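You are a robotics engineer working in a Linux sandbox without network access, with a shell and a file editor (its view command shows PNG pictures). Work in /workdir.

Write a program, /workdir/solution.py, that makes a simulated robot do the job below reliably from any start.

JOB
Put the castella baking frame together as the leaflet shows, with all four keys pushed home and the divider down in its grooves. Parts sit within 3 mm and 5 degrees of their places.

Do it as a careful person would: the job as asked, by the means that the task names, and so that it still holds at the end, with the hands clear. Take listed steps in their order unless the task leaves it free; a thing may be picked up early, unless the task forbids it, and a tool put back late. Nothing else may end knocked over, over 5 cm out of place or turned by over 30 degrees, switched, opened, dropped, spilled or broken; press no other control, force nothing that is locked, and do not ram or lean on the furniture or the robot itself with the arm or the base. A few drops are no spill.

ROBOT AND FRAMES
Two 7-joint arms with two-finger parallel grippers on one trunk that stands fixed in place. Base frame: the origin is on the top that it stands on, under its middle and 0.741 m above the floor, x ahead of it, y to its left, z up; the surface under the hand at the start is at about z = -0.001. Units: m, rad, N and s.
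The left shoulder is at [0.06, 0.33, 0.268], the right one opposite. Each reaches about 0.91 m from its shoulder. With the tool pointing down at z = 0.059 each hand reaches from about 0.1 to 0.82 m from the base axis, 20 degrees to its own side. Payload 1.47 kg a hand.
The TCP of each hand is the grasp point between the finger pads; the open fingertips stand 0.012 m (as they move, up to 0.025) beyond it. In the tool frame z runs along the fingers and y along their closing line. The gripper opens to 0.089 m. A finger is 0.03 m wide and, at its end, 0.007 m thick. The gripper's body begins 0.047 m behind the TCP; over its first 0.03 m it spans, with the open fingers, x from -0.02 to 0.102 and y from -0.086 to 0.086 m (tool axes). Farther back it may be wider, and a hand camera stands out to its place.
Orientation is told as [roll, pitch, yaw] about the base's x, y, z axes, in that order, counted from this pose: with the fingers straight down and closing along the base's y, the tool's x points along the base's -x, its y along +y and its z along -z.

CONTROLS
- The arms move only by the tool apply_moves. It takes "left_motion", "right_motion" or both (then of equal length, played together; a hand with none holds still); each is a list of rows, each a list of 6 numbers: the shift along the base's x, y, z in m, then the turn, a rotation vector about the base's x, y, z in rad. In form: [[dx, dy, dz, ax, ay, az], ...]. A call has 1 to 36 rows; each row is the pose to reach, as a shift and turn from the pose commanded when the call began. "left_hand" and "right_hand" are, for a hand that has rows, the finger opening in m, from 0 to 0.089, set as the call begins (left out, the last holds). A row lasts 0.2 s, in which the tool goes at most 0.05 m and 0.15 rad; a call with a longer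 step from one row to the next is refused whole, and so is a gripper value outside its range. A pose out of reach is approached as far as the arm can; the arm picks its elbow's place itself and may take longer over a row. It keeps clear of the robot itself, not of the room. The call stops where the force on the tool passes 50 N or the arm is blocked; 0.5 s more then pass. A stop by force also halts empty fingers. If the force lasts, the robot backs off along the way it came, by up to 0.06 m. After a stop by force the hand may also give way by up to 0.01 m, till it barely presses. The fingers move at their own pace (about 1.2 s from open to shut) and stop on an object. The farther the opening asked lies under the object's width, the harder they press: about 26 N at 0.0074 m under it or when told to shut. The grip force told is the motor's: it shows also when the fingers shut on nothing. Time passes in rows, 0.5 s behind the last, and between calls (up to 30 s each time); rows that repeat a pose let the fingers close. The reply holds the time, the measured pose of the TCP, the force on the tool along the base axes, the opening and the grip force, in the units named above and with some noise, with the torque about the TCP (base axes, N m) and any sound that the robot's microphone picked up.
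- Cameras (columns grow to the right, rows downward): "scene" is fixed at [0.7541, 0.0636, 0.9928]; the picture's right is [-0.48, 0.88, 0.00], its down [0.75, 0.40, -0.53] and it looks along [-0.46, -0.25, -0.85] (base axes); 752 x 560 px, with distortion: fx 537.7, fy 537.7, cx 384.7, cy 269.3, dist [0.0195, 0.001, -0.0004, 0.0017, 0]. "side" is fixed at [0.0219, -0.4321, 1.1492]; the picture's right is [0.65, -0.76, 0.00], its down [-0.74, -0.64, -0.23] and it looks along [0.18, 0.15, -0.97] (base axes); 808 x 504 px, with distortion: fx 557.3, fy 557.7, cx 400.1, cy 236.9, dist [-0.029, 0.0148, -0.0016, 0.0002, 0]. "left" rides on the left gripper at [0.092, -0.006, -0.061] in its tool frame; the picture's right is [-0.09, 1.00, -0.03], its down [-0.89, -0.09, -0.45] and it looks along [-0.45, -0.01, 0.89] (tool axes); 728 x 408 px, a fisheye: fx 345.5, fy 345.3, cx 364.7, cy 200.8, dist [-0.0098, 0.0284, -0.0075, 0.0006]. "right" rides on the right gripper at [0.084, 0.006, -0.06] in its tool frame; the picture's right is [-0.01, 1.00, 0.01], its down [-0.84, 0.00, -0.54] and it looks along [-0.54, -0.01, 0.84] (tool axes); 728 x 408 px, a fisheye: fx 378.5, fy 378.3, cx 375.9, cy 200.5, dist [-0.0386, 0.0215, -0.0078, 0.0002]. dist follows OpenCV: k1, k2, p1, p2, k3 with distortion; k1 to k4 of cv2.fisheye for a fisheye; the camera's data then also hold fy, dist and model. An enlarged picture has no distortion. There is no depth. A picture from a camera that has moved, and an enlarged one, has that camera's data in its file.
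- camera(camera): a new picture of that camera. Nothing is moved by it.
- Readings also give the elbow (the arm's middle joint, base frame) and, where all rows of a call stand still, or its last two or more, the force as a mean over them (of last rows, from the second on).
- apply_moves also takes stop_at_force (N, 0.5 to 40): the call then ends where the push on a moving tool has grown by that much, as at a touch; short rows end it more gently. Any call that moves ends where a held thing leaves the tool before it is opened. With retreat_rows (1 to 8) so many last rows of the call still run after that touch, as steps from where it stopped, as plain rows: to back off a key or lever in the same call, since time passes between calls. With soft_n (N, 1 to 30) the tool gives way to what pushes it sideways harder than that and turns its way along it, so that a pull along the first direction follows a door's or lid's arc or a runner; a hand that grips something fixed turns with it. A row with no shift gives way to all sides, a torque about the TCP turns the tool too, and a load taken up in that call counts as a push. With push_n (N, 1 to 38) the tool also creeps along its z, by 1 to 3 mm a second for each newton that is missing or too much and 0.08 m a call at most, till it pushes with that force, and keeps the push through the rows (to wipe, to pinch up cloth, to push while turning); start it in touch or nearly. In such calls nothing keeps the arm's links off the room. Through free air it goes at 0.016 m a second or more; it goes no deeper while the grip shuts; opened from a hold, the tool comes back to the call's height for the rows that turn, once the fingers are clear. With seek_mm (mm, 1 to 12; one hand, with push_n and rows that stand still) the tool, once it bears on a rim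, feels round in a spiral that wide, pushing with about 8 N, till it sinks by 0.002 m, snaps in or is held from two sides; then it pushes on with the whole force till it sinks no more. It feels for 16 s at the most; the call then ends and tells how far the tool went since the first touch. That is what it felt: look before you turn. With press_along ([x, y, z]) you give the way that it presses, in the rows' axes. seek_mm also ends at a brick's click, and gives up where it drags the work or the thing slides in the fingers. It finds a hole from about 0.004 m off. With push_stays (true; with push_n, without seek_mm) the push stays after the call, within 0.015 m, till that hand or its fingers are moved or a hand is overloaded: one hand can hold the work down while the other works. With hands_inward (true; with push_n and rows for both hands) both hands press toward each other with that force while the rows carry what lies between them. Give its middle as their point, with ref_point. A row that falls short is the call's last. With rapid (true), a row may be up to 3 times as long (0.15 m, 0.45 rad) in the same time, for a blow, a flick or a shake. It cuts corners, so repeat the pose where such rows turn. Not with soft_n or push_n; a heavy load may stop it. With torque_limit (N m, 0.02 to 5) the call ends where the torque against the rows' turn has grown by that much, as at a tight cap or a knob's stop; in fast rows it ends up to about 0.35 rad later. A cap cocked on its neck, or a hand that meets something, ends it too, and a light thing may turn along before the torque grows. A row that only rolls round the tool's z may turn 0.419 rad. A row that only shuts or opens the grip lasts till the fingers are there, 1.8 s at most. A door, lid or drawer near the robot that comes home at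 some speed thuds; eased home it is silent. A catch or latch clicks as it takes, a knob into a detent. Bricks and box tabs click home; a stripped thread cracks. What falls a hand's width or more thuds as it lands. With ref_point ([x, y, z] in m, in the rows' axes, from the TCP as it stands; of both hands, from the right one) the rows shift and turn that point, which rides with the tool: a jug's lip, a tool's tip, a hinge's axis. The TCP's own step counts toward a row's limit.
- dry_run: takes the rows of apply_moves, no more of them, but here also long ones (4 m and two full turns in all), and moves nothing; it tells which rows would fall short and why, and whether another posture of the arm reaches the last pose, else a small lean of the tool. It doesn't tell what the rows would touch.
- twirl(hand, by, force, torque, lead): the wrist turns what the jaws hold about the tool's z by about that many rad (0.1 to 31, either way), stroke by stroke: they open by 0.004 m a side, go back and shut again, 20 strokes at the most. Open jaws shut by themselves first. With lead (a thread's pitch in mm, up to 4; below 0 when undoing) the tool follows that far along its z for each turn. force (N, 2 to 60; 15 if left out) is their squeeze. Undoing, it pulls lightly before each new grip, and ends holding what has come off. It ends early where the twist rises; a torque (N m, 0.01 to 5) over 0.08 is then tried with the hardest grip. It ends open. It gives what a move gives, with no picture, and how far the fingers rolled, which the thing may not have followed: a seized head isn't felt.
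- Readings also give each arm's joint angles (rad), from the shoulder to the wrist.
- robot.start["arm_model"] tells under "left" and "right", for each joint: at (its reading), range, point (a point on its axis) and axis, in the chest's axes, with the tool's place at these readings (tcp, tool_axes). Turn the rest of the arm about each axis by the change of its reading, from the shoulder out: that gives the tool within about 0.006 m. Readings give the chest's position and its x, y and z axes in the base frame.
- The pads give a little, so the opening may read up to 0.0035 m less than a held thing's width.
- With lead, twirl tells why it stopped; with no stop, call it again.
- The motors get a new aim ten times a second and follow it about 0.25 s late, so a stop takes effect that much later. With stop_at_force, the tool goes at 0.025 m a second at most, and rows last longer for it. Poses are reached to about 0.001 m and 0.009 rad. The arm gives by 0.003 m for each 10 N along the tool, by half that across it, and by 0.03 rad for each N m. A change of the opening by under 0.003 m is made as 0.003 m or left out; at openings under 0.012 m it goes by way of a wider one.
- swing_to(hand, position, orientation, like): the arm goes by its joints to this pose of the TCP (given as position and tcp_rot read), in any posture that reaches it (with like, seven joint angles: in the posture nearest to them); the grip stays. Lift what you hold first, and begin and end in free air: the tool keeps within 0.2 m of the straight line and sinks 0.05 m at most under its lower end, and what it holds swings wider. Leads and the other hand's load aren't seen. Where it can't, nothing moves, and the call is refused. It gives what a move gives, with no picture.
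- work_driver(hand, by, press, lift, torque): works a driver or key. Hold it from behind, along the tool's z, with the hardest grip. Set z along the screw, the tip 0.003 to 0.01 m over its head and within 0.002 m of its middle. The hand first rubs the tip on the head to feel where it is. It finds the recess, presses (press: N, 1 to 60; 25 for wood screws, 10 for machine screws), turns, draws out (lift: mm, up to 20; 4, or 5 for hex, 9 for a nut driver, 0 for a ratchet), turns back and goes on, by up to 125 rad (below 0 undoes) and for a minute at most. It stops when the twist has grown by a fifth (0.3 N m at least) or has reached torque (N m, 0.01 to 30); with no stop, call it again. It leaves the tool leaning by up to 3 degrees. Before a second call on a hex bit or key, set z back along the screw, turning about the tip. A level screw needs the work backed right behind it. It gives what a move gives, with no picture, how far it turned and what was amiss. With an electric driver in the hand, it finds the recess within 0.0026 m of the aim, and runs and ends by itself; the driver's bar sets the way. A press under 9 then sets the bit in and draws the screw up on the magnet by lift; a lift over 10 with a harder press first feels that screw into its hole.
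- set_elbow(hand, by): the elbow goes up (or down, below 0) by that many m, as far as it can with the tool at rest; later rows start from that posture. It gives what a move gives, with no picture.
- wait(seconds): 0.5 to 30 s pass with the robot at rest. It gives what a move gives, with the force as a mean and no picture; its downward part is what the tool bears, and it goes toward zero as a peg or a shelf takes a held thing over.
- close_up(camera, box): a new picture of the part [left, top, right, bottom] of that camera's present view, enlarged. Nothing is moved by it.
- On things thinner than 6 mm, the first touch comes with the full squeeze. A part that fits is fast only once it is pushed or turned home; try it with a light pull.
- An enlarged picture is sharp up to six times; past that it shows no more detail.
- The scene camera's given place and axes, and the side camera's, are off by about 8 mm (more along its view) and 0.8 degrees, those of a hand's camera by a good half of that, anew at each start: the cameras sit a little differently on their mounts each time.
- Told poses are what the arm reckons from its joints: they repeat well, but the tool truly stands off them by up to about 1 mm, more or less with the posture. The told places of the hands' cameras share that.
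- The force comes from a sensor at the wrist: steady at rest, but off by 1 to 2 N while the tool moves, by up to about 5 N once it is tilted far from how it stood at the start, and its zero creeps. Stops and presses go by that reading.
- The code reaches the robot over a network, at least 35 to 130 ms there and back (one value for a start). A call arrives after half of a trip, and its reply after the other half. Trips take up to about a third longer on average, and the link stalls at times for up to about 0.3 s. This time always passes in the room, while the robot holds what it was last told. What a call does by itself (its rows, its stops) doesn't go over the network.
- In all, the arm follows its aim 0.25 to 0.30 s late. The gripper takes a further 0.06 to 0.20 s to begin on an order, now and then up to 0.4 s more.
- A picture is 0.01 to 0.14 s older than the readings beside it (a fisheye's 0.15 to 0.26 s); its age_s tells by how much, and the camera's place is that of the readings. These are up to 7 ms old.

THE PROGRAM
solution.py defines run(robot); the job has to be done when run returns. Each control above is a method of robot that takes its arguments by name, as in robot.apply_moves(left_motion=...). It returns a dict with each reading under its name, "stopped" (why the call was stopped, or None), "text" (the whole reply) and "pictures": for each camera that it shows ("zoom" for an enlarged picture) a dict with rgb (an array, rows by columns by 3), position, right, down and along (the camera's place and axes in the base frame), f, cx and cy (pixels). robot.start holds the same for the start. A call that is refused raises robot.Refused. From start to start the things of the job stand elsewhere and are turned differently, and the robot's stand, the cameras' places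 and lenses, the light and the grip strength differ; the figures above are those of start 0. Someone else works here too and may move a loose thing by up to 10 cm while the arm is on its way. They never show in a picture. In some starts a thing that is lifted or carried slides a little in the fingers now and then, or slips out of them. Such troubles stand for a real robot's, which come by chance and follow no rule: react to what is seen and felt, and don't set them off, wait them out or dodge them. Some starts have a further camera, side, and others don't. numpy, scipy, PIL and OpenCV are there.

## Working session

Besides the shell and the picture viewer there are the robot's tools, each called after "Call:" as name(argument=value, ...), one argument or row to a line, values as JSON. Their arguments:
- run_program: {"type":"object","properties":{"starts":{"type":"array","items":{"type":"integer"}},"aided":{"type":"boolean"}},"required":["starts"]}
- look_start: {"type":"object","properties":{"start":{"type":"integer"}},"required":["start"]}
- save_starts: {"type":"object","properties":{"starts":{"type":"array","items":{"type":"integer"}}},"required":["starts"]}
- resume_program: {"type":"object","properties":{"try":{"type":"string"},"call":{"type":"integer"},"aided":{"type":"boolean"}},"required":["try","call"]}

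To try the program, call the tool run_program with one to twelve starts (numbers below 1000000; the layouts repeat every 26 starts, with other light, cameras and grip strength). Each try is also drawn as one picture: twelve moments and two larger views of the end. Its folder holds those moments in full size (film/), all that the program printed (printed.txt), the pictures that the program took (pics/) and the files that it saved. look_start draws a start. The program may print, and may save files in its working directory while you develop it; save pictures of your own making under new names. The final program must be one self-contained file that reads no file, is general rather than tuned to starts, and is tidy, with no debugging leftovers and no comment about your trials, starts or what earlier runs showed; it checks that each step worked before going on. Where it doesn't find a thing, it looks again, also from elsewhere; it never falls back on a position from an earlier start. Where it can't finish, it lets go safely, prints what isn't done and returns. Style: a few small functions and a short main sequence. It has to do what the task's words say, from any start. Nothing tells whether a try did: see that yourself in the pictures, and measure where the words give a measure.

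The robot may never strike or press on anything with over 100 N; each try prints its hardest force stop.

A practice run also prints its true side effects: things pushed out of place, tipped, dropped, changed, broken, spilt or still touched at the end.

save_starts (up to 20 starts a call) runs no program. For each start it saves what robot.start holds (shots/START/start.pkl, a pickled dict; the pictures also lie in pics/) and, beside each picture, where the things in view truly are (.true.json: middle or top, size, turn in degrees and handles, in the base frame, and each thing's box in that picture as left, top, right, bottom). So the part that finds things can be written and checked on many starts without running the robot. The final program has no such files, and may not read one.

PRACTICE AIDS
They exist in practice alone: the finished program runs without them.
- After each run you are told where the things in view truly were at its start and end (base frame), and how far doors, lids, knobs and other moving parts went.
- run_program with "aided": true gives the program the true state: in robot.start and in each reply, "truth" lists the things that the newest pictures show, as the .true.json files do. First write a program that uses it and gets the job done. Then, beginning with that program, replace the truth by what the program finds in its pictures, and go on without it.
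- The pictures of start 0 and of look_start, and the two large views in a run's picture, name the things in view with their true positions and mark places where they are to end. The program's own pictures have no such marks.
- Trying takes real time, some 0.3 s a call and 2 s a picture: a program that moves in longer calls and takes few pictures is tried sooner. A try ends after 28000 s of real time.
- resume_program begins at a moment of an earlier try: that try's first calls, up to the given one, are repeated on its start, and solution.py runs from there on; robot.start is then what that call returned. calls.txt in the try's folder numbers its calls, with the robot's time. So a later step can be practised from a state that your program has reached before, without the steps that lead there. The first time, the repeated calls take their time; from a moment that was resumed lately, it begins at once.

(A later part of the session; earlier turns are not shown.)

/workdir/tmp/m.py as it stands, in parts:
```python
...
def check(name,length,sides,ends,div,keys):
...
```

```bash
cd /workdir && cat > tmp/m56.py <<'E'
from m import check
check(9123,285,[(396,-77,43,10),(372,60,43,-170)],[(489,11,43,10),(278,-27,43,10)],(384,-8,43,10),[(294,-117,60,-170),(473,100,60,10),(505,-79,60,-170),(263,63,60,10)])
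check(7006,249,[(398,2,45,-82),(518,18,45,98)],[(471,-82,45,98),(445,103,45,-82)],(458,10,45,98),[(524,114,60,-82),(550,-71,60,-82),(392,-93,60,98),(366,92,60,98)])
check(11019,281,[(457,86,42,-172),(476,-50,42,8)],[(571,34,42,8),(362,3,42,-172)],(467,17,42,-172),[(584,-55,59,-172),(349,92,59,8),(559,123,59,8),(374,-86,59,-172)])
check(11009,271,[(413,-80,42,-100),(543,-102,42,80)],[(461,-191,42,80),(496,9,42,-100)],(479,-91,42,80),[(546,-205,59,-102),(582,-6,59,-100),(375,-177,59,80),(411,23,59,80)])
check(11006,280,[(433,-38,41,-98),(568,-56,41,82)],[(514,57,41,82),(486,-151,41,83)],(501,-47,41,83),[(603,46,58,-98),(575,-163,58,-98),(426,69,58,82),(398,-140,58,82)])
check(11004,269,[(488,71,40,15),(455,197,40,-165)],[(568,160,40,-165),(373,109,40,15)],(472,134,40,15),[(590,77,57,-166),(546,243,57,15),(352,192,57,14),(395,26,57,-166)])
E
PYTHONPATH=$PYTHONPATH:tmp python tmp/m56.py; sed -n 1,420p solution.py
```

```text
9123 about the middle 1.6 mm, from either side 2.2 mm, turn 0.2 deg corners 4 keys/sides facing [[1], [-1]]
7006 about the middle 1.1 mm, from either side 1.6 mm, turn 0.0 deg corners 4 keys/sides facing [[1], [-1]]
11019 about the middle 1.8 mm, from either side 2.6 mm, turn 0.4 deg corners 4 keys/sides facing [[1], [-1]]
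11009 about the middle 1.9 mm, from either side 2.5 mm, turn 1.9 deg corners 4 keys/sides facing [[1], [-1]]
11006 about the middle 0.7 mm, from either side 1.0 mm, turn 0.6 deg corners 4 keys/sides facing [[1], [-1]]
11004 about the middle 2.0 mm, from either side 2.0 mm, turn 0.7 deg corners 4 keys/sides facing [[1], [-1]]
"""Puts the castella baking frame together: a side, both ends, the other side, four keys, the divider.

Parts are found by fitting their edges to the pictures, which also calibrates the cameras.
Every move is checked beforehand against a box model of the arms and the bench, and every
step is checked afterwards by looking.
"""
import collections
import functools
import itertools

import cv2
import numpy as np
from scipy.spatial.distance import cdist
from scipy.spatial.transform import Rotation

X, Y, Z = np.eye(3)
NIL = np.zeros(3)
MM = 0.001
inv, norm = np.linalg.inv, np.linalg.norm


class Setback(Exception):
    """A step did not go as planned, so it has to be planned again from what is seen now."""


def attempt(step, *arguments):
    """The step's result, or None where it meets a setback."""
    try:
        return step(*arguments)
    except Setback:
        return None


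# ---------------------------------------------------------------- poses and boxes

def unit(v):
    return v / (norm(v, axis=-1, keepdims=True) + 1e-12)


def dot(a, b):
    return np.einsum("...i,...i", a, b)


def corner_angle(a, b, opposite):
    """The angle between the sides a and b of a triangle."""
    return np.arccos((a ** 2 + b ** 2 - opposite ** 2) / (2 * a * b))


def pose(at=NIL, turn=NIL):
    """4 x 4 poses from places and rotation vectors."""
    turn = np.array(turn, float)
    T = np.zeros(np.broadcast_shapes(np.shape(at), turn.shape)[:-1] + (4, 4))
    T[..., :3, :3] = Rotation.from_rotvec(turn.reshape(-1, 3)).as_matrix().reshape(turn.shape + (3,))
    T[..., :3, 3], T[..., 3, 3] = at, 1
    return T


def framed(at, x, y, z):
    """4 x 4 poses from places and axes."""
    top = np.stack(np.broadcast_arrays(x, y, z, at), -1)
    return np.concatenate([top, np.broadcast_to([0, 0, 0, 1.0], top.shape[:-2] + (1, 4))], -2)


def place(T):
    return T[..., :3, 3]


def axis(T, k):
    return T[..., :3, k]


def apply(T, points):
    return points @ T[..., :3, :3].swapaxes(-1, -2) + place(T)[..., None, :]


def moved(T, shift=NIL, turn=NIL):
    """T shifted, and turned about its own origin, in base axes."""
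    result = pose(shift, turn) @ T
    result[..., :3, 3] = place(T) + shift
    return result


def plumb(T):
    """T, turned as little as it takes to set one of its axes upright."""
    k = np.argmax(abs(T[2, :3]))
    return moved(T, turn=Rotation.align_vectors([Z * np.sign(T[2, k])], [axis(T, k)])[0].as_rotvec())


def change(a, b):
    """The shift and turn that take pose a to the poses b."""
    turn = b[..., :3, :3] @ a[..., :3, :3].swapaxes(-1, -2)
    turn = Rotation.from_matrix(turn.reshape(-1, 3, 3)).as_rotvec().reshape(turn.shape[:-1])
    return np.concatenate([place(b) - place(a), turn], -1)


def near(a, b, shift, turn):
    way = change(a, b)
    return (norm(way[..., :3], axis=-1) < shift) & (norm(way[..., 3:], axis=-1) < turn)


def line(a, b, step, turn=0.1):
    """Evenly spaced poses from a to b."""
    way = change(a, b)
    t = np.linspace(0, 1, 2 + int(max(norm(way[:3]) / step, norm(way[3:]) / turn)))[:, None]
    return moved(a, t * way[:3], t * way[3:])


def choices(*values):
    """Every combination of the values, as one column for each kind."""
    return [column.reshape(-1, 1) for column in np.meshgrid(*values)]


def boxes(*spans):
    """Boxes (three axes, middle, half sizes) from spans x0, x1, y0, y1, z0, z1 in mm."""
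    spans = np.reshape(spans, (-1, 3, 2)) * MM
    axes = np.broadcast_to(np.eye(3), (len(spans), 3, 3))
    return np.concatenate([axes, spans.mean(2)[:, None], np.ptp(spans, axis=2)[:, None] / 2], 1)


def placed(T, solid, scale=1.0):
    """The boxes of a solid at each of the poses T."""
    result = (solid * np.c_[[1, 1, 1, scale, scale]]) @ T[..., None, :3, :3].swapaxes(-1, -2)
    result[..., 3, :] += place(T)[..., None, :]
    result[..., 4, :] = solid[:, 4] * scale
    return result


def grown(solid, margin):
    return solid + np.c_[[0, 0, 0, 0, margin]]


def covered(points, solid):
    """Which of the points lie in one of the boxes."""
    return sum(((abs((points - box[3]) @ box[:3].T) < box[4]).all(1) for box in solid), np.zeros(len(points))) > 0


def separation(a, b):
    """How far apart boxes are, pair by pair, along their best separating axis."""
    a, b = (np.ascontiguousarray(np.moveaxis(c, 0, -1), np.float32) for c in (a, b))
    crossed = np.cross(a[:3, None], b[None, :3], axis=2).reshape((9,) + a.shape[1:])
    ways = np.ascontiguousarray(np.concatenate([a[:3], b[:3], crossed + 1e-4]))
    spokes = np.concatenate([a[:3] * a[4, :, None], b[:3] * b[4, :, None], a[3:4] - b[3:4]])
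    spans = abs(np.einsum("win,kin->kwn", ways, spokes))
    return ((spans[6] - spans[:6].sum(0)) / norm(ways, axis=1)).max(0)


def gap(solids, others, enough=0.03):
    """The clearance, up to `enough`, between each of the solids and the other boxes."""
    own = solids.reshape(-1, 5, 3)
    reach, other_reach = (np.einsum("nki,nk->in", abs(c[:, :3]), c[:, 4]) for c in (own, others))
    i, j = np.nonzero(np.all([abs(own[:, 3, k, None] - others[:, 3, k]) < reach[k, :, None] + (other_reach[k] + enough)
                              for k in range(3)], 0))
    result = np.full(len(own), float(enough))
    for first in range(0, len(i), 2000):
        batch = slice(first, first + 2000)
        np.minimum.at(result, i[batch], separation(own[i[batch]], others[j[batch]]).astype(float))
    return result.reshape(solids.shape[:-2]).min(-1)


def first_hit(eye, rays, solid):
    """How far each ray from the eye goes before it enters one of the boxes."""
    if len(rays) > 10000:
        return np.concatenate([first_hit(eye, half, solid) for half in np.array_split(rays, 2)])
    start = dot(solid[:, :3], (eye - solid[:, 3])[:, None]).astype(np.float32)
    half = (solid[:, 4] - 0.02 * MM).astype(np.float32)
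    enter, leave = -np.inf, np.inf
    for k in range(3):
        pace = (1 / (rays @ solid[:, k].T + 1e-9)).astype(np.float32)
        middle, span = -start[:, k] * pace, half[:, k] * abs(pace)
        enter, leave = np.maximum(enter, middle - span), np.minimum(leave, middle + span)
    return np.where((enter < leave) & (enter > 0), enter, np.inf).min(1, initial=np.inf)


# ---------------------------------------------------------------- the parts' shapes

def ring(points):
    return list(zip(points, points[1:] + points[:1]))


def loft(*rings):
    """The edges of a solid that runs through these rings of points."""
    rails = [edge for a, b in zip(rings, rings[1:]) for edge in zip(a, b)]
    return ring(rings[0]) + ring(rings[-1]) + rails


def level_ring(x0, x1, y, z):
    return [(x0, -y, z), (x1, -y, z), (x1, y, z), (x0, y, z)]


def both_ends(edges):
    return edges + [[(-x, y, z) for x, y, z in edge] for edge in edges]


class Shape:
    """A part at its nominal size, given in mm: x runs along it, y through it and z up."""

    def __init__(self, name, edges, bulk, solid=None, alike=(), similar=(), spacing=7, bevel=0, holes=()):
        self.name, self.holes = name, np.reshape(holes, (-1, 1)) * MM * X
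        self.bulk = boxes(*bulk)                    # its outline; the first box is the one to grip
        self.solid = boxes(*(solid or bulk))        # with its holes
        self.half = (abs(self.bulk[:, 3]) + self.bulk[:, 4]).max(0)
        self.alike = pose(turn=np.pi * np.array([NIL, *alike]))         # half turns that change nothing
        self.similar = pose(turn=np.pi * np.array([NIL, *similar]))     # half turns that change little
        points, tangents = [], []
        for a, b in np.array(edges, float):
            count = max(2 + 2 * bevel, round(norm(b - a) / spacing))
            points += [a + (b - a) * (k + 1) / (count + 1) for k in range(count)]
            tangents += [unit(b - a)] * count
        self.points, self.tangents = np.array(points) * MM, np.array(tangents)
        self.bevels = bevel * MM * (abs(self.points - self.bulk[0, 3]) < self.bulk[0, 4] + 1e-6).all(1)
        around = unit(np.array(list(itertools.product((-2, -0.7, 0.7, 2), repeat=3))))
        self.inward = unit(self.contains(self.points[:, None] + 2.5 * MM * around) @ around)
        cloud = np.random.default_rng(0).uniform(-1, 1, (400, 3)) * self.half
        self.inside = cloud[self.contains(cloud, MM)][:48]

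    def contains(self, points, margin=0.0):
        return (abs(points[..., None, :] - self.solid[:, 3]) < self.solid[:, 4] - margin).all(-1).any(-1)


def side_shape():
    outline = [(-133, -9), (133, -9), (133, 9), (5.6, 9), (5.6, 3.1), (-5.6, 3.1), (-5.6, 9), (-133, 9)]
    mortise = [(90.25, -15.8), (109.75, -15.8), (109.75, 15.8), (90.25, 15.8)]
    edges = loft(*([(x, y, z) for x, y in outline] for z in (-35, 35)))
    edges += both_ends(loft(*([(x, y, z) for x, z in mortise] for y in (-9, 9))))
    solid = [(-6, 6, -9, 3.1, -35, 35)]
    for s in (-1, 1):
        solid += [(5.6 * s, 90.25 * s, -9, 9, -35, 35), (109.75 * s, 133 * s, -9, 9, -35, 35),
                  (90 * s, 110 * s, -9, 9, 15.8, 35), (90 * s, 110 * s, -9, 9, -35, -15.8)]
    return Shape("long side", edges, [(-133, 133, -9, 9, -35, 35)], solid, alike=[Y], similar=[Z])


def end_shape():
    def section(x, y, z):
        return [(x, -y, -z), (x, y, -z), (x, y, z), (x, -y, z)]

    edges = loft(section(99.5, 9, 15.2), section(103.5, 7, 13.2))[4:]
    for s in (-1, 1):
        edges += ring(level_ring(72.4, 84, 4.35, 15.2 * s)) + [[(55, -9, 35 * s), (55, 9, 35 * s)]]
        for y in (-9, 9):
            steps = [(0, y, 35 * s), (55, y, 35 * s), (55, y, 15.2 * s), (99.5, y, 15.2 * s)]
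            edges += list(zip(steps, steps[1:]))
    body = (-55, 55, -9, 9, -35, 35)
    solid = [body] + [(-99.5 - 2 * c, 99.5 + 2 * c, c - 9, 9 - c, c - 15.2, 15.2 - c) for c in (0, 1, 2)]
    return Shape("short end", both_ends(edges), [body, (-103.5, 103.5, -9, 9, -15.2, 15.2)], solid,
                 alike=[X, Y, Z], spacing=5, holes=(-78, 78))


def divider_shape():
    rings = [level_ring(c - 60.8, 60.8 - c, 5 - c, z) for c, z in ((1.2, -35), (0, -32), (0, 32), (1.2, 35))]
    solid = [(-60.8, 60.8, -5, 5, -32, 32), (-59.6, 59.6, -3.8, 3.8, -35, 35)]
    return Shape("divider", loft(*rings[1:3]) + ring(rings[0]) + ring(rings[3]), [(-60.8, 60.8, -5, 5, -35, 35)],
                 solid, alike=[X, Y, Z], spacing=6)


def key_shape():
    """The shank is flush with the head on the -x side, which goes against the frame."""
    head, shank = (-11, 11, -7, 7, -2.3, 42.9), (-11, -1, -4, 4, -42.9, -2.3)
    edges = loft(level_ring(-11, 11, 7, -2.3), level_ring(-11, 11, 7, 42.9))
    edges += loft(level_ring(-11, -1, 4, -2.7), level_ring(-11, -1, 4, -18),
                  level_ring(-11, -4.1, 4, -38.5), level_ring(-10, -5, 2.85, -42.9))[4:]
    solid = [head, (-11, -1, -4, 4, -18, -2), (-11, -2.6, -4, 4, -28, -2), (-11, -4.1, -4, 4, -38.5, -2),
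             (-10, -5, -2.85, 2.85, -42.9, -2)]
    return Shape("key", edges, [head, shank], solid, similar=[Z], spacing=3, bevel=1)


def holder_shape():
    edges = loft(level_ring(-119, 119, 14.2, -19.5), level_ring(-119, 119, 14.2, 24.2))
    block = (-119, 119, -14.2, 14.2, -19.5, 24)
    return Shape("key holder", edges, [block, (-125, 125, -31, 31, -24, -18)], [block], alike=[Z],
                 holes=(-90, -30, 30, 90))


SIDE, END, DIVIDER, KEY, HOLDER = side_shape(), end_shape(), divider_shape(), key_shape(), holder_shape()


# ---------------------------------------------------------------- cameras and pictures

class Camera:
    """What has been learnt about one camera: how it sits off its told pose, and its colour cast."""

    def __init__(self, name):
        self.name, self.error, self.tint = name, np.zeros(6), None

    def nudge(self, by):
        self.error = self.error + by


class View:
    """One picture, with the boxes of the robot and of the parts as they stood when it was taken."""

    def __init__(self, camera, picture, screens):
        self.camera, self.lens, self.error = camera, picture, np.zeros(6)
        rough = framed(*(np.array(picture[k], float) for k in ("position", "right", "down", "along")))
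        self.told = pose(place(rough), Rotation.from_matrix(rough[:3, :3]).as_rotvec())
        self.screens = screens
        self.focal = np.array([picture["f"], picture.get("fy", picture["f"])])
        self.middle = np.array([picture["cx"], picture["cy"]]) - 0.5
        self.rgb = cv2.GaussianBlur(picture["rgb"].astype(np.float32), (0, 0), 0.7)
        self.size = np.array(self.rgb.shape[1::-1])
        self.wood = self.redwood = None

    @property
    def tone(self):
        """Red against green, green against blue, and brightness, as logarithms."""
        level = np.log(cv2.GaussianBlur(self.rgb, (0, 0), 0.8) + 8)
        return np.dstack([level[..., :2] - level[..., 1:], level[..., 1]])

    @property
    def T(self):
        return moved(self.told @ pose(*self.camera.error.reshape(2, 3)), *self.error.reshape(2, 3))

    def nudge(self, by):
        self.error = self.error + by

    def radius(self, angle):
        """How far from the picture's middle a ray at this angle to the lens axis lands."""
        k = self.lens.get("dist", np.zeros(5))
        if self.lens.get("model") == "fisheye":
            return angle * np.polyval([k[3], k[2], k[1], k[0], 1], angle * angle)
        return np.tan(angle) * np.polyval([k[4], k[1], k[0], 1], np.tan(angle) ** 2)

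    def project(self, points):
        """The pixels of these points, and which of them are in the picture."""
        T = self.T.astype(points.dtype)
        local = (points - place(T)) @ T[:3, :3]
        off = np.hypot(local[..., 0], local[..., 1]) + 1e-12
        angle = np.arctan2(off, local[..., 2])
        flat = local[..., :2] * (self.radius(np.minimum(angle, 1.1)) / off)[..., None]
        if self.lens.get("model") == "radial":
            skew = np.array(self.lens["dist"][3:1:-1])
            flat = flat * (1 + 2 * flat @ skew)[..., None] + skew * dot(flat, flat)[..., None]
        pixels = flat * self.focal + self.middle
        return pixels, (angle < 0.98) & (pixels > 1).all(-1) & (pixels < self.size - 2).all(-1)

    def rays(self, step):
        """The direction of every step-th pixel."""
        pixels = np.dstack(np.meshgrid(*(np.arange(step // 2, n, step) for n in self.size)))
        flat, angles = (pixels - self.middle) / self.focal, np.linspace(0, 1.1, 100)
        angle = np.interp(norm(flat, axis=2), self.radius(angles), angles)[..., None]
        return np.dstack([unit(flat) * np.sin(angle), np.cos(angle)]) @ self.T[:3, :3].T

    def sees(self, points, solid=boxes()):
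        """Which of the points are in the picture and hidden neither by the robot nor by the solid."""
        seen, eye = self.project(points)[1], place(self.T)
        rays = points[seen] - eye
        seen[seen] = first_hit(eye, unit(rays), np.concatenate([self.screens, solid])) > norm(rays, axis=1) - MM
        return seen

    def mark_wood(self, board_points):
        """Rates each pixel from 0 to 1 as wood, and as the keys' dark red wood, by its tone against the board's."""
        if self.camera.tint is None and (seen := self.sees(board_points)).mean() > 0.2:
            tones = sample(self.tone, self.project(board_points[seen])[0])
            self.camera.tint = np.median(tones[tones[:, 0] < np.percentile(tones[:, 0], 30) + 0.08], 0)
        tint = self.neutral() + [-0.1, 0.21, -0.5] if self.camera.tint is None else self.camera.tint
        tone = self.tone - tint
        # Overexposed wood loses its red and keeps only a pale yellow.
        pale = (self.rgb[..., 0] > 245) * (tone[..., 1] + min(tint[1], 0.09)).clip(0)
        self.wood = np.clip((tone @ [1, 0.45, 0] + 1.5 * pale - 0.09) / 0.14, 0, 1).astype(np.float32)
        self.redwood = np.clip((tone @ [1, -0.3, -0.2] - 0.42) / 0.2, 0, 1).astype(np.float32) * self.wood

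    def hidden(self):
        """The pixels that the robot covers."""
        rays = self.rays(8)
        hidden = np.isfinite(first_hit(place(self.T), rays.reshape(-1, 3), grown(self.screens, MM)))
        return cv2.resize(hidden.reshape(rays.shape[:2]).astype(np.float32), self.size)

    @property
    def maybe_wood(self):
        return np.maximum(self.wood, self.hidden)

    def neutral(self):
        """The tone of the brighter grey things in the picture."""
        tone = self.tone
        pale = tone[(norm(tone[..., :2] - [0.03, 0.05], axis=2) < 0.2) & (self.rgb.max(2) < 250)]
        blue = pale @ [0, -1, 1]
        return np.median(pale[blue >= np.percentile(blue, 75)], 0) if len(pale) else np.array([0, 0, 5.0])

    def green(self):
        """The pixels of the board's colour; overexposed ones have no colour to go by."""
        redder, yellower, _ = np.moveaxis(cv2.GaussianBlur(self.tone, (0, 0), 1.5) - self.neutral(), -1, 0)
        return (yellower - 2 * redder > 0.2) & (redder < -0.02) & (yellower > -0.02) & (self.rgb[..., 0] < 235)


def sample(image, pixels):
    """The image's values at the nearest pixels."""
    column, row = np.moveaxis(np.rint(pixels).astype(int), -1, 0)
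    return image[row.clip(0, image.shape[0] - 1), column.clip(0, image.shape[1] - 1)]


def find_board(views, level):
    """The pose of the green board's top, with x along it, and its half length and width."""
    cell = 0.005
    grid = np.dstack(np.broadcast_arrays(*np.meshgrid(np.arange(-0.2, 1.2, cell), np.arange(-1, 1, cell)), level))
    votes, looks = np.zeros((2,) + grid.shape[:2])
    for view in views:
        seen = view.sees(grid.reshape(-1, 3)).reshape(looks.shape)
        looks += seen
        votes += seen & sample(view.green(), view.project(grid)[0])
    mask = cv2.morphologyEx((votes > looks / 3.5).astype(np.uint8), cv2.MORPH_OPEN, np.ones((5, 5)))
    count, labels = cv2.connectedComponents(cv2.dilate(mask, np.ones((13, 13))))
    if count < 2:
        raise Setback("the board is not in sight")
    cells = np.argwhere((labels == np.bincount(labels[mask > 0]).argmax()) & (mask > 0))
    points = grid[tuple(cells[::3].T)]
    frames = pose(turn=Z * np.radians(np.arange(0, 180, 0.5))[:, None])
    spans = np.percentile(apply(inv(frames), points), [0.5, 99.5], axis=1)
    best = np.argmin(spans[1, :, 1] - spans[0, :, 1])
    return frames[best] @ pose(spans[:, best].mean(0)), np.ptp(spans[:, best, :2], axis=0) / 2 / 0.99


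def print_beside(board, views):
    """How much black print on a pale ground the pictures show along the board's +y edge; no one of them decides it."""
    along, up, deep = np.random.default_rng(0).uniform(0, 1, (3, 3000))
    points = apply(board, np.c_[0.36 * along - 0.18, 0.185 + 0.11 * up + 0.05 * deep, 0.03 + 0.19 * up])
    inked, looks = 0, 1
    for view in views:
        grey = np.log(view.rgb[..., 1] + 8)
        pale = cv2.blur(grey, (21, 21)) > np.median(grey)
        ink = pale & (cv2.morphologyEx(grey, cv2.MORPH_BLACKHAT, np.ones((9, 9))) > 0.25)
```

Call:
run_program(
  starts=[9130,9131,9132,9133,9134,9135,9136,9137,9138,9139],
)

```text
start 9130: the program ran to its end; ended at 561 s after 321 calls; force stops 0; side effects: none; picture: runs/057_start9130/film.png
truly, at the start (base frame, m): long frame side middle [0.55, -0.033, 0.04], turned -4.0 degrees; short frame end middle [0.322, -0.02, 0.04], turned 10.0 degrees; long frame side middle [0.785, 0.027, 0.04], turned 101.0 degrees; loaf divider middle [0.268, -0.033, 0.04], turned -153.0 degrees; frame key middle [0.236, -0.131, 0.054], turned 23.0 degrees; frame key middle [0.213, -0.076, 0.054], turned 23.0 degrees; short frame end middle [0.618, 0.042, 0.04], turned 64.0 degrees; frame key middle [0.189, -0.02, 0.054], turned 23.0 degrees; frame key middle [0.166, 0.036, 0.054], turned 23.0 degrees; leaflet middle [0.579, -0.248, 0.126], turned -169.0 degrees; green prep board middle [0.527, 0.027, -0.001], turned -169.0 degrees; key holder middle [0.202, -0.051, 0.029], turned 23.0 degrees
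truly, at the end (base frame, m): long frame side middle [0.497, -0.009, 0.04], turned 102.0 degrees; short frame end middle [0.454, -0.119, 0.04], turned 102.0 degrees; long frame side middle [0.37, -0.035, 0.04], turned -78.0 degrees; loaf divider middle [0.434, -0.022, 0.04], turned -78.0 degrees; frame key middle [0.496, 0.093, 0.056], turned -78.0 degrees; frame key middle [0.371, -0.137, 0.056], turned 102.0 degrees; short frame end middle [0.413, 0.076, 0.04], turned 102.0 degrees; frame key middle [0.33, 0.059, 0.056], turned 101.0 degrees; frame key middle [0.537, -0.102, 0.056], turned -78.0 degrees; open biscuit bag middle [0.354, -0.688, 0.113], turned -73.0 degrees; open biscuit bag middle [0.419, -0.773, 0.113], turned 101.0 degrees; bag sealer power button middle [0.629, -0.646, 0.133], slid to -0.0 (shut 0.0, open 0.004); leaflet middle [0.579, -0.248, 0.126], turned -169.0 degrees
truly, parts that move: bag sealer power button slides from 0 (shut) to 4 (open) mm: -0 at the start, -0 to -0 on the way, -0 at the end
The frame is together.

start 9131: the program ran to its end; ended at 594 s after 343 calls; force stops 0; side effects: none; picture: runs/057_start9131/film.png
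truly, at the start (base frame, m): long frame side middle [0.417, -0.005, 0.034], turned -84.0 degrees; short frame end middle [0.297, -0.026, 0.034], turned 15.0 degrees; long frame side middle [0.841, 0.066, 0.034], turned 100.0 degrees; loaf divider middle [0.236, -0.048, 0.034], turned 177.0 degrees; frame key middle [0.192, -0.153, 0.048], turned 17.0 degrees; frame key middle [0.178, -0.098, 0.048], turned 14.0 degrees; short frame end middle [0.618, 0.01, 0.034], turned 104.0 degrees; frame key middle [0.164, -0.043, 0.048], turned 14.0 degrees; frame key middle [0.15, 0.011, 0.048], turned 14.0 degrees; leaflet middle [0.572, -0.23, 0.123], turned -167.0 degrees; green prep board middle [0.487, 0.042, -0.004], turned -166.0 degrees; key holder middle [0.172, -0.074, 0.024], turned 14.0 degrees
truly, at the end (base frame, m): long frame side middle [0.358, 0.034, 0.034], turned -76.0 degrees; short frame end middle [0.44, -0.041, 0.034], turned 105.0 degrees; long frame side middle [0.476, 0.065, 0.034], turned 104.0 degrees; loaf divider middle [0.418, 0.049, 0.034], turned 105.0 degrees; frame key middle [0.471, 0.16, 0.05], turned -76.0 degrees; frame key middle [0.363, -0.062, 0.05], turned 104.0 degrees; short frame end middle [0.394, 0.14, 0.034], turned 105.0 degrees; frame key middle [0.517, -0.021, 0.05], turned -76.0 degrees; frame key middle [0.317, 0.12, 0.05], turned 104.0 degrees; open biscuit bag middle [0.361, -0.682, 0.167], turned -75.0 degrees; open biscuit bag middle [0.412, -0.78, 0.112], turned -79.0 degrees; leaflet middle [0.572, -0.23, 0.123], turned -167.0 degrees
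truly, parts that move: bag sealer power button slides from 0 (shut) to 4 (open) mm: -0 at the start, -0 to -0 on the way, -0 at the end
Setback: a long side slipped out of the left hand.
The frame is together.

start 9132: the program ran to its end; ended at 915 s after 427 calls; force stops 0; side effects: none; picture: runs/057_start9132/film.png
truly, at the start (base frame, m): long frame side middle [0.474, 0.322, 0.04], turned -174.0 degrees; short frame end middle [0.55, 0.232, 0.04], turned 135.0 degrees; long frame side middle [0.144, 0.157, 0.04], turned -125.0 degrees; loaf divider middle [0.706, 0.264, 0.04], turned 15.0 degrees; frame key middle [0.752, 0.39, 0.055], turned -171.0 degrees; frame key middle [0.762, 0.33, 0.055], turned -171.0 degrees; short frame end middle [0.326, 0.129, 0.04], turned 125.0 degrees; frame key middle [0.772, 0.269, 0.055], turned -171.0 degrees; frame key middle [0.781, 0.209, 0.055], turned -176.0 degrees; leaflet middle [0.385, 0.448, 0.125], turned 15.0 degrees; green prep board middle [0.458, 0.177, -0.001], turned 15.0 degrees; bag sealer power button middle [0.307, 0.841, 0.133], slid to -0.0 (shut 0.0, open 0.004); key holder middle [0.767, 0.303, 0.029], turned -171.0 degrees; open biscuit bag middle [0.566, 0.89, 0.113], turned 129.0 degrees; bag sealer arm middle [0.246, 0.963, 0.251], turned to -0.0 degrees (shut 0.0, open 24.0)
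truly, at the end (base frame, m): long frame side middle [0.482, 0.072, 0.04], turned 14.0 degrees; short frame end middle [0.564, 0.162, 0.04], turned 14.0 degrees; long frame side middle [0.144, 0.157, 0.04], turned -125.0 degrees; loaf divider middle [0.706, 0.264, 0.04], turned 15.0 degrees; frame key middle [0.752, 0.39, 0.055], turned -171.0 degrees; frame key middle [0.762, 0.33, 0.055], turned -171.0 degrees; short frame end middle [0.351, 0.175, 0.04], turned -165.0 degrees; frame key middle [0.772, 0.269, 0.055], turned -171.0 degrees; frame key middle [0.781, 0.209, 0.055], turned -176.0 degrees; leaflet middle [0.385, 0.448, 0.125], turned 15.0 degrees
truly, parts that move: bag sealer power button slides from 0 (shut) to 4 (open) mm: -0 at the start, -0 to -0 on the way, -0 at the end; bag sealer arm turns from 0 (shut) to 24 (open) degrees: -0 at the start, -0 to -0 on the way, -0 at the end
Setback: the hands have no room to slide the short end home.
Setback: the hands have no room to slide the short end home.
Setback: the hands have no room to slide the short end home.
Setback: the hands have no room to slide the short end home.
Setback: the hands have no room to slide the short end home.
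Setback: the hands have no room to slide the short end home.
Setback: the hands have no room to slide the short end home.
Setback: the hands have no room to slide the short end home.
Setback: the hands have no room to slide the short end home.
Setback: the hands have no room to slide the short end home.
Setback: the hands have no room to slide the short end home.
Setback: the hands have no room to slide the short end home.
Setback: the hands have no room to slide the short end home.
Not in place: short end, long side, key, key, key, key, divider.

start 9133: the program ran to its end; ended at 602 s after 328 calls; force stops 0; side effects: none; picture: runs/057_start9133/film.png
truly, at the start (base frame, m): long frame side middle [0.491, -0.199, 0.036], turned 3.0 degrees; short frame end middle [0.276, -0.152, 0.036], turned -16.0 degrees; long frame side middle [0.83, -0.316, 0.036], turned 111.0 degrees; loaf divider middle [0.238, -0.137, 0.036], turned 152.0 degrees; frame key middle [0.09, -0.207, 0.05], turned -20.0 degrees; frame key middle [0.109, -0.154, 0.05], turned -20.0 degrees; short frame end middle [0.493, -0.282, 0.036], turned -67.0 degrees; frame key middle [0.128, -0.1, 0.05], turned -20.0 degrees; frame key middle [0.147, -0.047, 0.05], turned -20.0 degrees; leaflet middle [0.383, -0.445, 0.124], turned 165.0 degrees; key holder middle [0.118, -0.13, 0.026], turned -20.0 degrees; green prep board middle [0.486, -0.177, -0.003], turned 167.0 degrees
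truly, at the end (base frame, m): long frame side middle [0.377, -0.113, 0.036], turned -103.0 degrees; short frame end middle [0.416, -0.217, 0.036], turned -103.0 degrees; long frame side middle [0.495, -0.139, 0.036], turned 77.0 degrees; loaf divider middle [0.437, -0.127, 0.036], turned 77.0 degrees; frame key middle [0.494, -0.235, 0.052], turned -103.0 degrees; frame key middle [0.534, -0.052, 0.052], turned -103.0 degrees; short frame end middle [0.457, -0.035, 0.036], turned -103.0 degrees; frame key middle [0.338, -0.2, 0.052], turned 77.0 degrees; frame key middle [0.379, -0.017, 0.052], turned 78.0 degrees; leaflet middle [0.383, -0.445, 0.124], turned 165.0 degrees; bag sealer power button middle [0.289, -0.832, 0.131], slid to -0.0 (shut 0.0, open 0.004); open biscuit bag middle [0.059, -0.735, 0.111], turned -122.0 degrees; bag sealer arm middle [0.282, -0.968, 0.25], turned to -0.0 degrees (shut 0.0, open 24.0)
truly, parts that move: bag sealer power button slides from 0 (shut) to 4 (open) mm: -0 at the start, -0 to -0 on the way, -0 at the end; bag sealer arm turns from 0 (shut) to 24 (open) degrees: -0 at the start, -0 to -0 on the way, -0 at the end
The frame is together.

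start 9134: the program ran to its end; ended at 1037 s after 571 calls; force stops 0; side effects: none; picture: runs/057_start9134/film.png
truly, at the start (base frame, m): long frame side middle [0.505, -0.176, 0.041], turned 171.0 degrees; short frame end middle [0.361, -0.087, 0.041], turned -21.0 degrees; long frame side middle [0.883, -0.167, 0.041], turned -167.0 degrees; loaf divider middle [0.291, -0.074, 0.041], turned 173.0 degrees; frame key middle [0.187, -0.155, 0.056], turned -24.0 degrees; frame key middle [0.201, -0.1, 0.056], turned -13.0 degrees; short frame end middle [0.598, -0.097, 0.041], turned 85.0 degrees; frame key middle [0.194, -0.04, 0.056], turned -14.0 degrees; frame key middle [0.209, 0.022, 0.056], turned -10.0 degrees; leaflet middle [0.519, -0.361, 0.124], turned 173.0 degrees; key holder middle [0.185, -0.074, 0.029], turned -14.0 degrees; green prep board middle [0.555, -0.083, -0.002], turned 173.0 degrees
truly, at the end (base frame, m): long frame side middle [0.436, -0.038, 0.041], turned -100.0 degrees; short frame end middle [0.52, 0.054, 0.041], turned 81.0 degrees; long frame side middle [0.569, -0.06, 0.041], turned 80.0 degrees; loaf divider middle [0.502, -0.049, 0.041], turned 81.0 degrees; frame key middle [0.608, 0.04, 0.058], turned -100.0 degrees; frame key middle [0.573, -0.167, 0.058], turned -100.0 degrees; short frame end middle [0.485, -0.152, 0.041], turned 81.0 degrees; frame key middle [0.397, -0.138, 0.058], turned 80.0 degrees; frame key middle [0.432, 0.069, 0.058], turned 80.0 degrees; leaflet middle [0.519, -0.361, 0.124], turned 173.0 degrees; open biscuit bag middle [0.191, -0.69, 0.113], turned -128.0 degrees; bag sealer power button middle [0.443, -0.754, 0.132], slid to -0.0 (shut 0.0, open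 0.004)
truly, parts that move: bag sealer power button slides from 0 (shut) to 4 (open) mm: -0 at the start, -0 to -0 on the way, -0 at the end
Setback: a key is not where it was.
Setback: a key is not where it was.
Setback: a key slipped out of the left hand.
The frame is together.

start 9135: the program ran to its end; ended at 809 s after 450 calls; force stops 0; side effects: none; picture: runs/057_start9135/film.png
truly, at the start (base frame, m): long frame side middle [0.478, 0.069, 0.045], turned 50.0 degrees; short frame end middle [0.35, -0.001, 0.045], turned -6.0 degrees; long frame side middle [0.886, 0.057, 0.045], turned 21.0 degrees; loaf divider middle [0.276, -0.027, 0.045], turned 14.0 degrees; frame key middle [0.193, -0.122, 0.06], turned 40.0 degrees; frame key middle [0.188, -0.078, 0.06], turned 33.0 degrees; short frame end middle [0.694, 0.106, 0.045], turned 3.0 degrees; frame key middle [0.156, -0.028, 0.06], turned 33.0 degrees; frame key middle [0.124, 0.021, 0.06], turned 33.0 degrees; leaflet middle [0.582, -0.197, 0.132], turned -166.0 degrees; green prep board middle [0.51, 0.075, 0.005], turned -166.0 degrees; key holder middle [0.174, -0.056, 0.035], turned 33.0 degrees
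truly, at the end (base frame, m): long frame side middle [0.416, 0.021, 0.045], turned -75.0 degrees; short frame end middle [0.452, 0.132, 0.045], turned -75.0 degrees; long frame side middle [0.538, 0.054, 0.045], turned 105.0 degrees; loaf divider middle [0.477, 0.038, 0.045], turned 105.0 degrees; frame key middle [0.533, 0.154, 0.062], turned -75.0 degrees; frame key middle [0.422, -0.078, 0.062], turned 105.0 degrees; short frame end middle [0.502, -0.057, 0.045], turned 105.0 degrees; frame key middle [0.372, 0.111, 0.062], turned 105.0 degrees; frame key middle [0.583, -0.036, 0.062], turned -75.0 degrees; open biscuit bag middle [0.446, -0.615, 0.12], turned -60.0 degrees; leaflet middle [0.582, -0.197, 0.132], turned -166.0 degrees; bag sealer power button middle [0.653, -0.591, 0.139], slid to -0.0 (shut 0.0, open 0.004); open biscuit bag middle [0.45, -0.729, 0.12], turned -76.0 degrees
truly, parts that move: bag sealer power button slides from 0 (shut) to 4 (open) mm: -0 at the start, -0 to -0 on the way, -0 at the end
Setback: a key is not where it was.
Setback: a divider slipped out of the left hand.
The frame is together.

start 9136: the program ran to its end; ended at 691 s after 372 calls; force stops 0; side effects: none; picture: runs/057_start9136/film.png
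truly, at the start (base frame, m): long frame side middle [0.492, -0.209, 0.041], turned -179.0 degrees; short frame end middle [0.383, -0.124, 0.041], turned 107.0 degrees; long frame side middle [0.838, -0.155, 0.041], turned -177.0 degrees; loaf divider middle [0.236, -0.07, 0.041], turned -176.0 degrees; frame key middle [0.174, -0.17, 0.056], turned 5.0 degrees; frame key middle [0.168, -0.108, 0.056], turned 5.0 degrees; short frame end middle [0.623, -0.086, 0.041], turned -100.0 degrees; frame key middle [0.163, -0.047, 0.056], turned 5.0 degrees; frame key middle [0.158, 0.014, 0.056], turned 5.0 degrees; leaflet middle [0.484, -0.35, 0.126], turned 178.0 degrees; key holder middle [0.166, -0.081, 0.029], turned 5.0 degrees; green prep board middle [0.509, -0.07, -0.001], turned 178.0 degrees; bag sealer power button middle [0.46, -0.749, 0.133], slid to -0.0 (shut 0.0, open 0.004)
truly, at the end (base frame, m): long frame side middle [0.475, 0.065, 0.041], turned 178.0 degrees; short frame end middle [0.371, 0.002, 0.041], turned -2.0 degrees; long frame side middle [0.471, -0.067, 0.041], turned -2.0 degrees; loaf divider middle [0.473, -0.001, 0.041], turned -2.0 degrees; frame key middle [0.572, -0.09, 0.058], turned 178.0 degrees; frame key middle [0.374, 0.089, 0.058], turned -1.0 degrees; short frame end middle [0.574, -0.004, 0.041], turned -2.0 degrees; frame key middle [0.369, -0.085, 0.058], turned 178.0 degrees; frame key middle [0.577, 0.083, 0.058], turned -2.0 degrees; leaflet middle [0.484, -0.35, 0.126], turned 178.0 degrees; open biscuit bag middle [0.248, -0.724, 0.114], turned -98.0 degrees
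truly, parts that move: bag sealer power button slides from 0 (shut) to 4 (open) mm: -0 at the start, -0 to -0 on the way, -0 at the end
Setback: a short end slipped out of the left hand.
Setback: a short end slipped out of the left hand.
The frame is together.

start 9137: the program ran to its end; ended at 559 s after 312 calls; force stops 0; side effects: none; picture: runs/057_start9137/film.png
truly, at the start (base frame, m): long frame side middle [0.62, -0.166, 0.042], turned -114.0 degrees; short frame end middle [0.32, -0.124, 0.042], turned 3.0 degrees; long frame side middle [0.852, -0.242, 0.042], turned 97.0 degrees; loaf divider middle [0.272, -0.139, 0.042], turned -8.0 degrees; frame key middle [0.17, -0.199, 0.057], turned -10.0 degrees; frame key middle [0.164, -0.14, 0.057], turned -12.0 degrees; short frame end middle [0.573, -0.184, 0.042], turned -23.0 degrees; frame key middle [0.177, -0.08, 0.057], turned -12.0 degrees; frame key middle [0.19, -0.019, 0.057], turned -12.0 degrees; leaflet middle [0.48, -0.421, 0.127], turned 170.0 degrees; green prep board middle [0.531, -0.146, 0.0], turned 170.0 degrees
truly, at the end (base frame, m): long frame side middle [0.416, -0.084, 0.042], turned -100.0 degrees; short frame end middle [0.464, -0.195, 0.042], turned -99.0 degrees; long frame side middle [0.546, -0.106, 0.042], turned 80.0 degrees; loaf divider middle [0.482, -0.096, 0.042], turned -100.0 degrees; frame key middle [0.549, -0.209, 0.059], turned -100.0 degrees; frame key middle [0.583, -0.009, 0.059], turned -100.0 degrees; short frame end middle [0.498, 0.005, 0.042], turned -99.0 degrees; frame key middle [0.378, -0.181, 0.059], turned 80.0 degrees; frame key middle [0.412, 0.019, 0.059], turned 80.0 degrees; leaflet middle [0.48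, -0.421, 0.127], turned 170.0 degrees; open biscuit bag middle [0.154, -0.748, 0.116], turned 93.0 degrees; bag sealer power button middle [0.383, -0.81, 0.134], slid to -0.0 (shut 0.0, open 0.004)
truly, parts that move: bag sealer power button slides from 0 (shut) to 4 (open) mm: -0 at the start, -0 to -0 on the way, -0 at the end
The frame is together.

start 9138: the program ran to its end; ended at 568 s after 310 calls; force stops 0; side effects: none; picture: runs/057_start9138/film.png
truly, at the start (base frame, m): long frame side middle [0.517, -0.022, 0.045], turned 15.0 degrees; short frame end middle [0.313, -0.042, 0.045], turned -160.0 degrees; long frame side middle [0.788, -0.057, 0.045], turned -74.0 degrees; loaf divider middle [0.263, -0.024, 0.045], turned 21.0 degrees; frame key middle [0.223, -0.142, 0.059], turned 26.0 degrees; frame key middle [0.198, -0.091, 0.059], turned 26.0 degrees; short frame end middle [0.677, 0.026, 0.045], turned -18.0 degrees; frame key middle [0.174, -0.04, 0.059], turned 26.0 degrees; frame key middle [0.149, 0.011, 0.059], turned 26.0 degrees; leaflet middle [0.558, -0.259, 0.133], turned -172.0 degrees; green prep board middle [0.518, 0.018, 0.006], turned -172.0 degrees; key holder middle [0.188, -0.069, 0.034], turned 26.0 degrees
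truly, at the end (base frame, m): long frame side middle [0.407, 0.0, 0.045], turned -82.0 degrees; short frame end middle [0.48, -0.084, 0.045], turned -82.0 degrees; long frame side middle [0.527, 0.017, 0.045], turned 98.0 degrees; loaf divider middle [0.467, 0.008, 0.045], turned 98.0 degrees; frame key middle [0.533, 0.113, 0.06], turned -81.0 degrees; frame key middle [0.559, -0.073, 0.06], turned -82.0 degrees; short frame end middle [0.454, 0.101, 0.045], turned 98.0 degrees; frame key middle [0.401, -0.095, 0.06], turned 98.0 degrees; frame key middle [0.375, 0.09, 0.06], turned 98.0 degrees; leaflet middle [0.558, -0.259, 0.133], turned -172.0 degrees; open biscuit bag middle [0.326, -0.674, 0.121], turned -64.0 degrees; bag sealer power button middle [0.589, -0.658, 0.14], slid to -0.0 (shut 0.0, open 0.004)
truly, parts that move: bag sealer power button slides from 0 (shut) to 4 (open) mm: -0 at the start, -0 to -0 on the way, -0 at the end
The frame is together.

start 9139: the program ran to its end; ended at 612 s after 344 calls; force stops 0; side effects: none; picture: runs/057_start9139/film.png
truly, at the start (base frame, m): long frame side middle [0.53, 0.0, 0.042], turned 21.0 degrees; short frame end middle [0.464, 0.053, 0.042], turned -75.0 degrees; long frame side middle [0.81, 0.144, 0.042], turned 113.0 degrees; loaf divider middle [0.287, -0.04, 0.042], turned 177.0 degrees; frame key middle [0.186, -0.152, 0.057], turned 4.0 degrees; frame key middle [0.182, -0.088, 0.057], turned 4.0 degrees; short frame end middle [0.686, -0.032, 0.042], turned -89.0 degrees; frame key middle [0.177, -0.024, 0.057], turned 4.0 degrees; frame key middle [0.172, 0.04, 0.057], turned 4.0 degrees; leaflet middle [0.589, -0.209, 0.125], turned -166.0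 degrees; key holder middle [0.179, -0.06, 0.03], turned 4.0 degrees; green prep board middle [0.521, 0.062, -0.001], turned -166.0 degrees
truly, at the end (base frame, m): long frame side middle [0.479, -0.017, 0.042], turned 14.0 degrees; short frame end middle [0.359, 0.024, 0.042], turned 14.0 degrees; long frame side middle [0.445, 0.116, 0.042], turned -166.0 degrees; loaf divider middle [0.463, 0.049, 0.042], turned 14.0 degrees; frame key middle [0.338, 0.111, 0.059], turned 14.0 degrees; frame key middle [0.587, -0.012, 0.059], turned -166.0 degrees; short frame end middle [0.565, 0.075, 0.042], turned 14.0 degrees; frame key middle [0.381, -0.064, 0.059], turned -166.0 degrees; frame key middle [0.543, 0.163, 0.059], turned 14.0 degrees; open biscuit bag middle [0.404, -0.659, 0.114], turned -56.0 degrees; leaflet middle [0.589, -0.209, 0.125], turned -166.0 degrees; bag sealer power button middle [0.662, -0.603, 0.133], slid to -0.0 (shut 0.0, open 0.004)
truly, parts that move: bag sealer power button slides from 0 (shut) to 4 (open) mm: -0 at the start, -0 to -0 on the way, -0 at the end
Setback: a divider is not where it was.
The frame is together.
```

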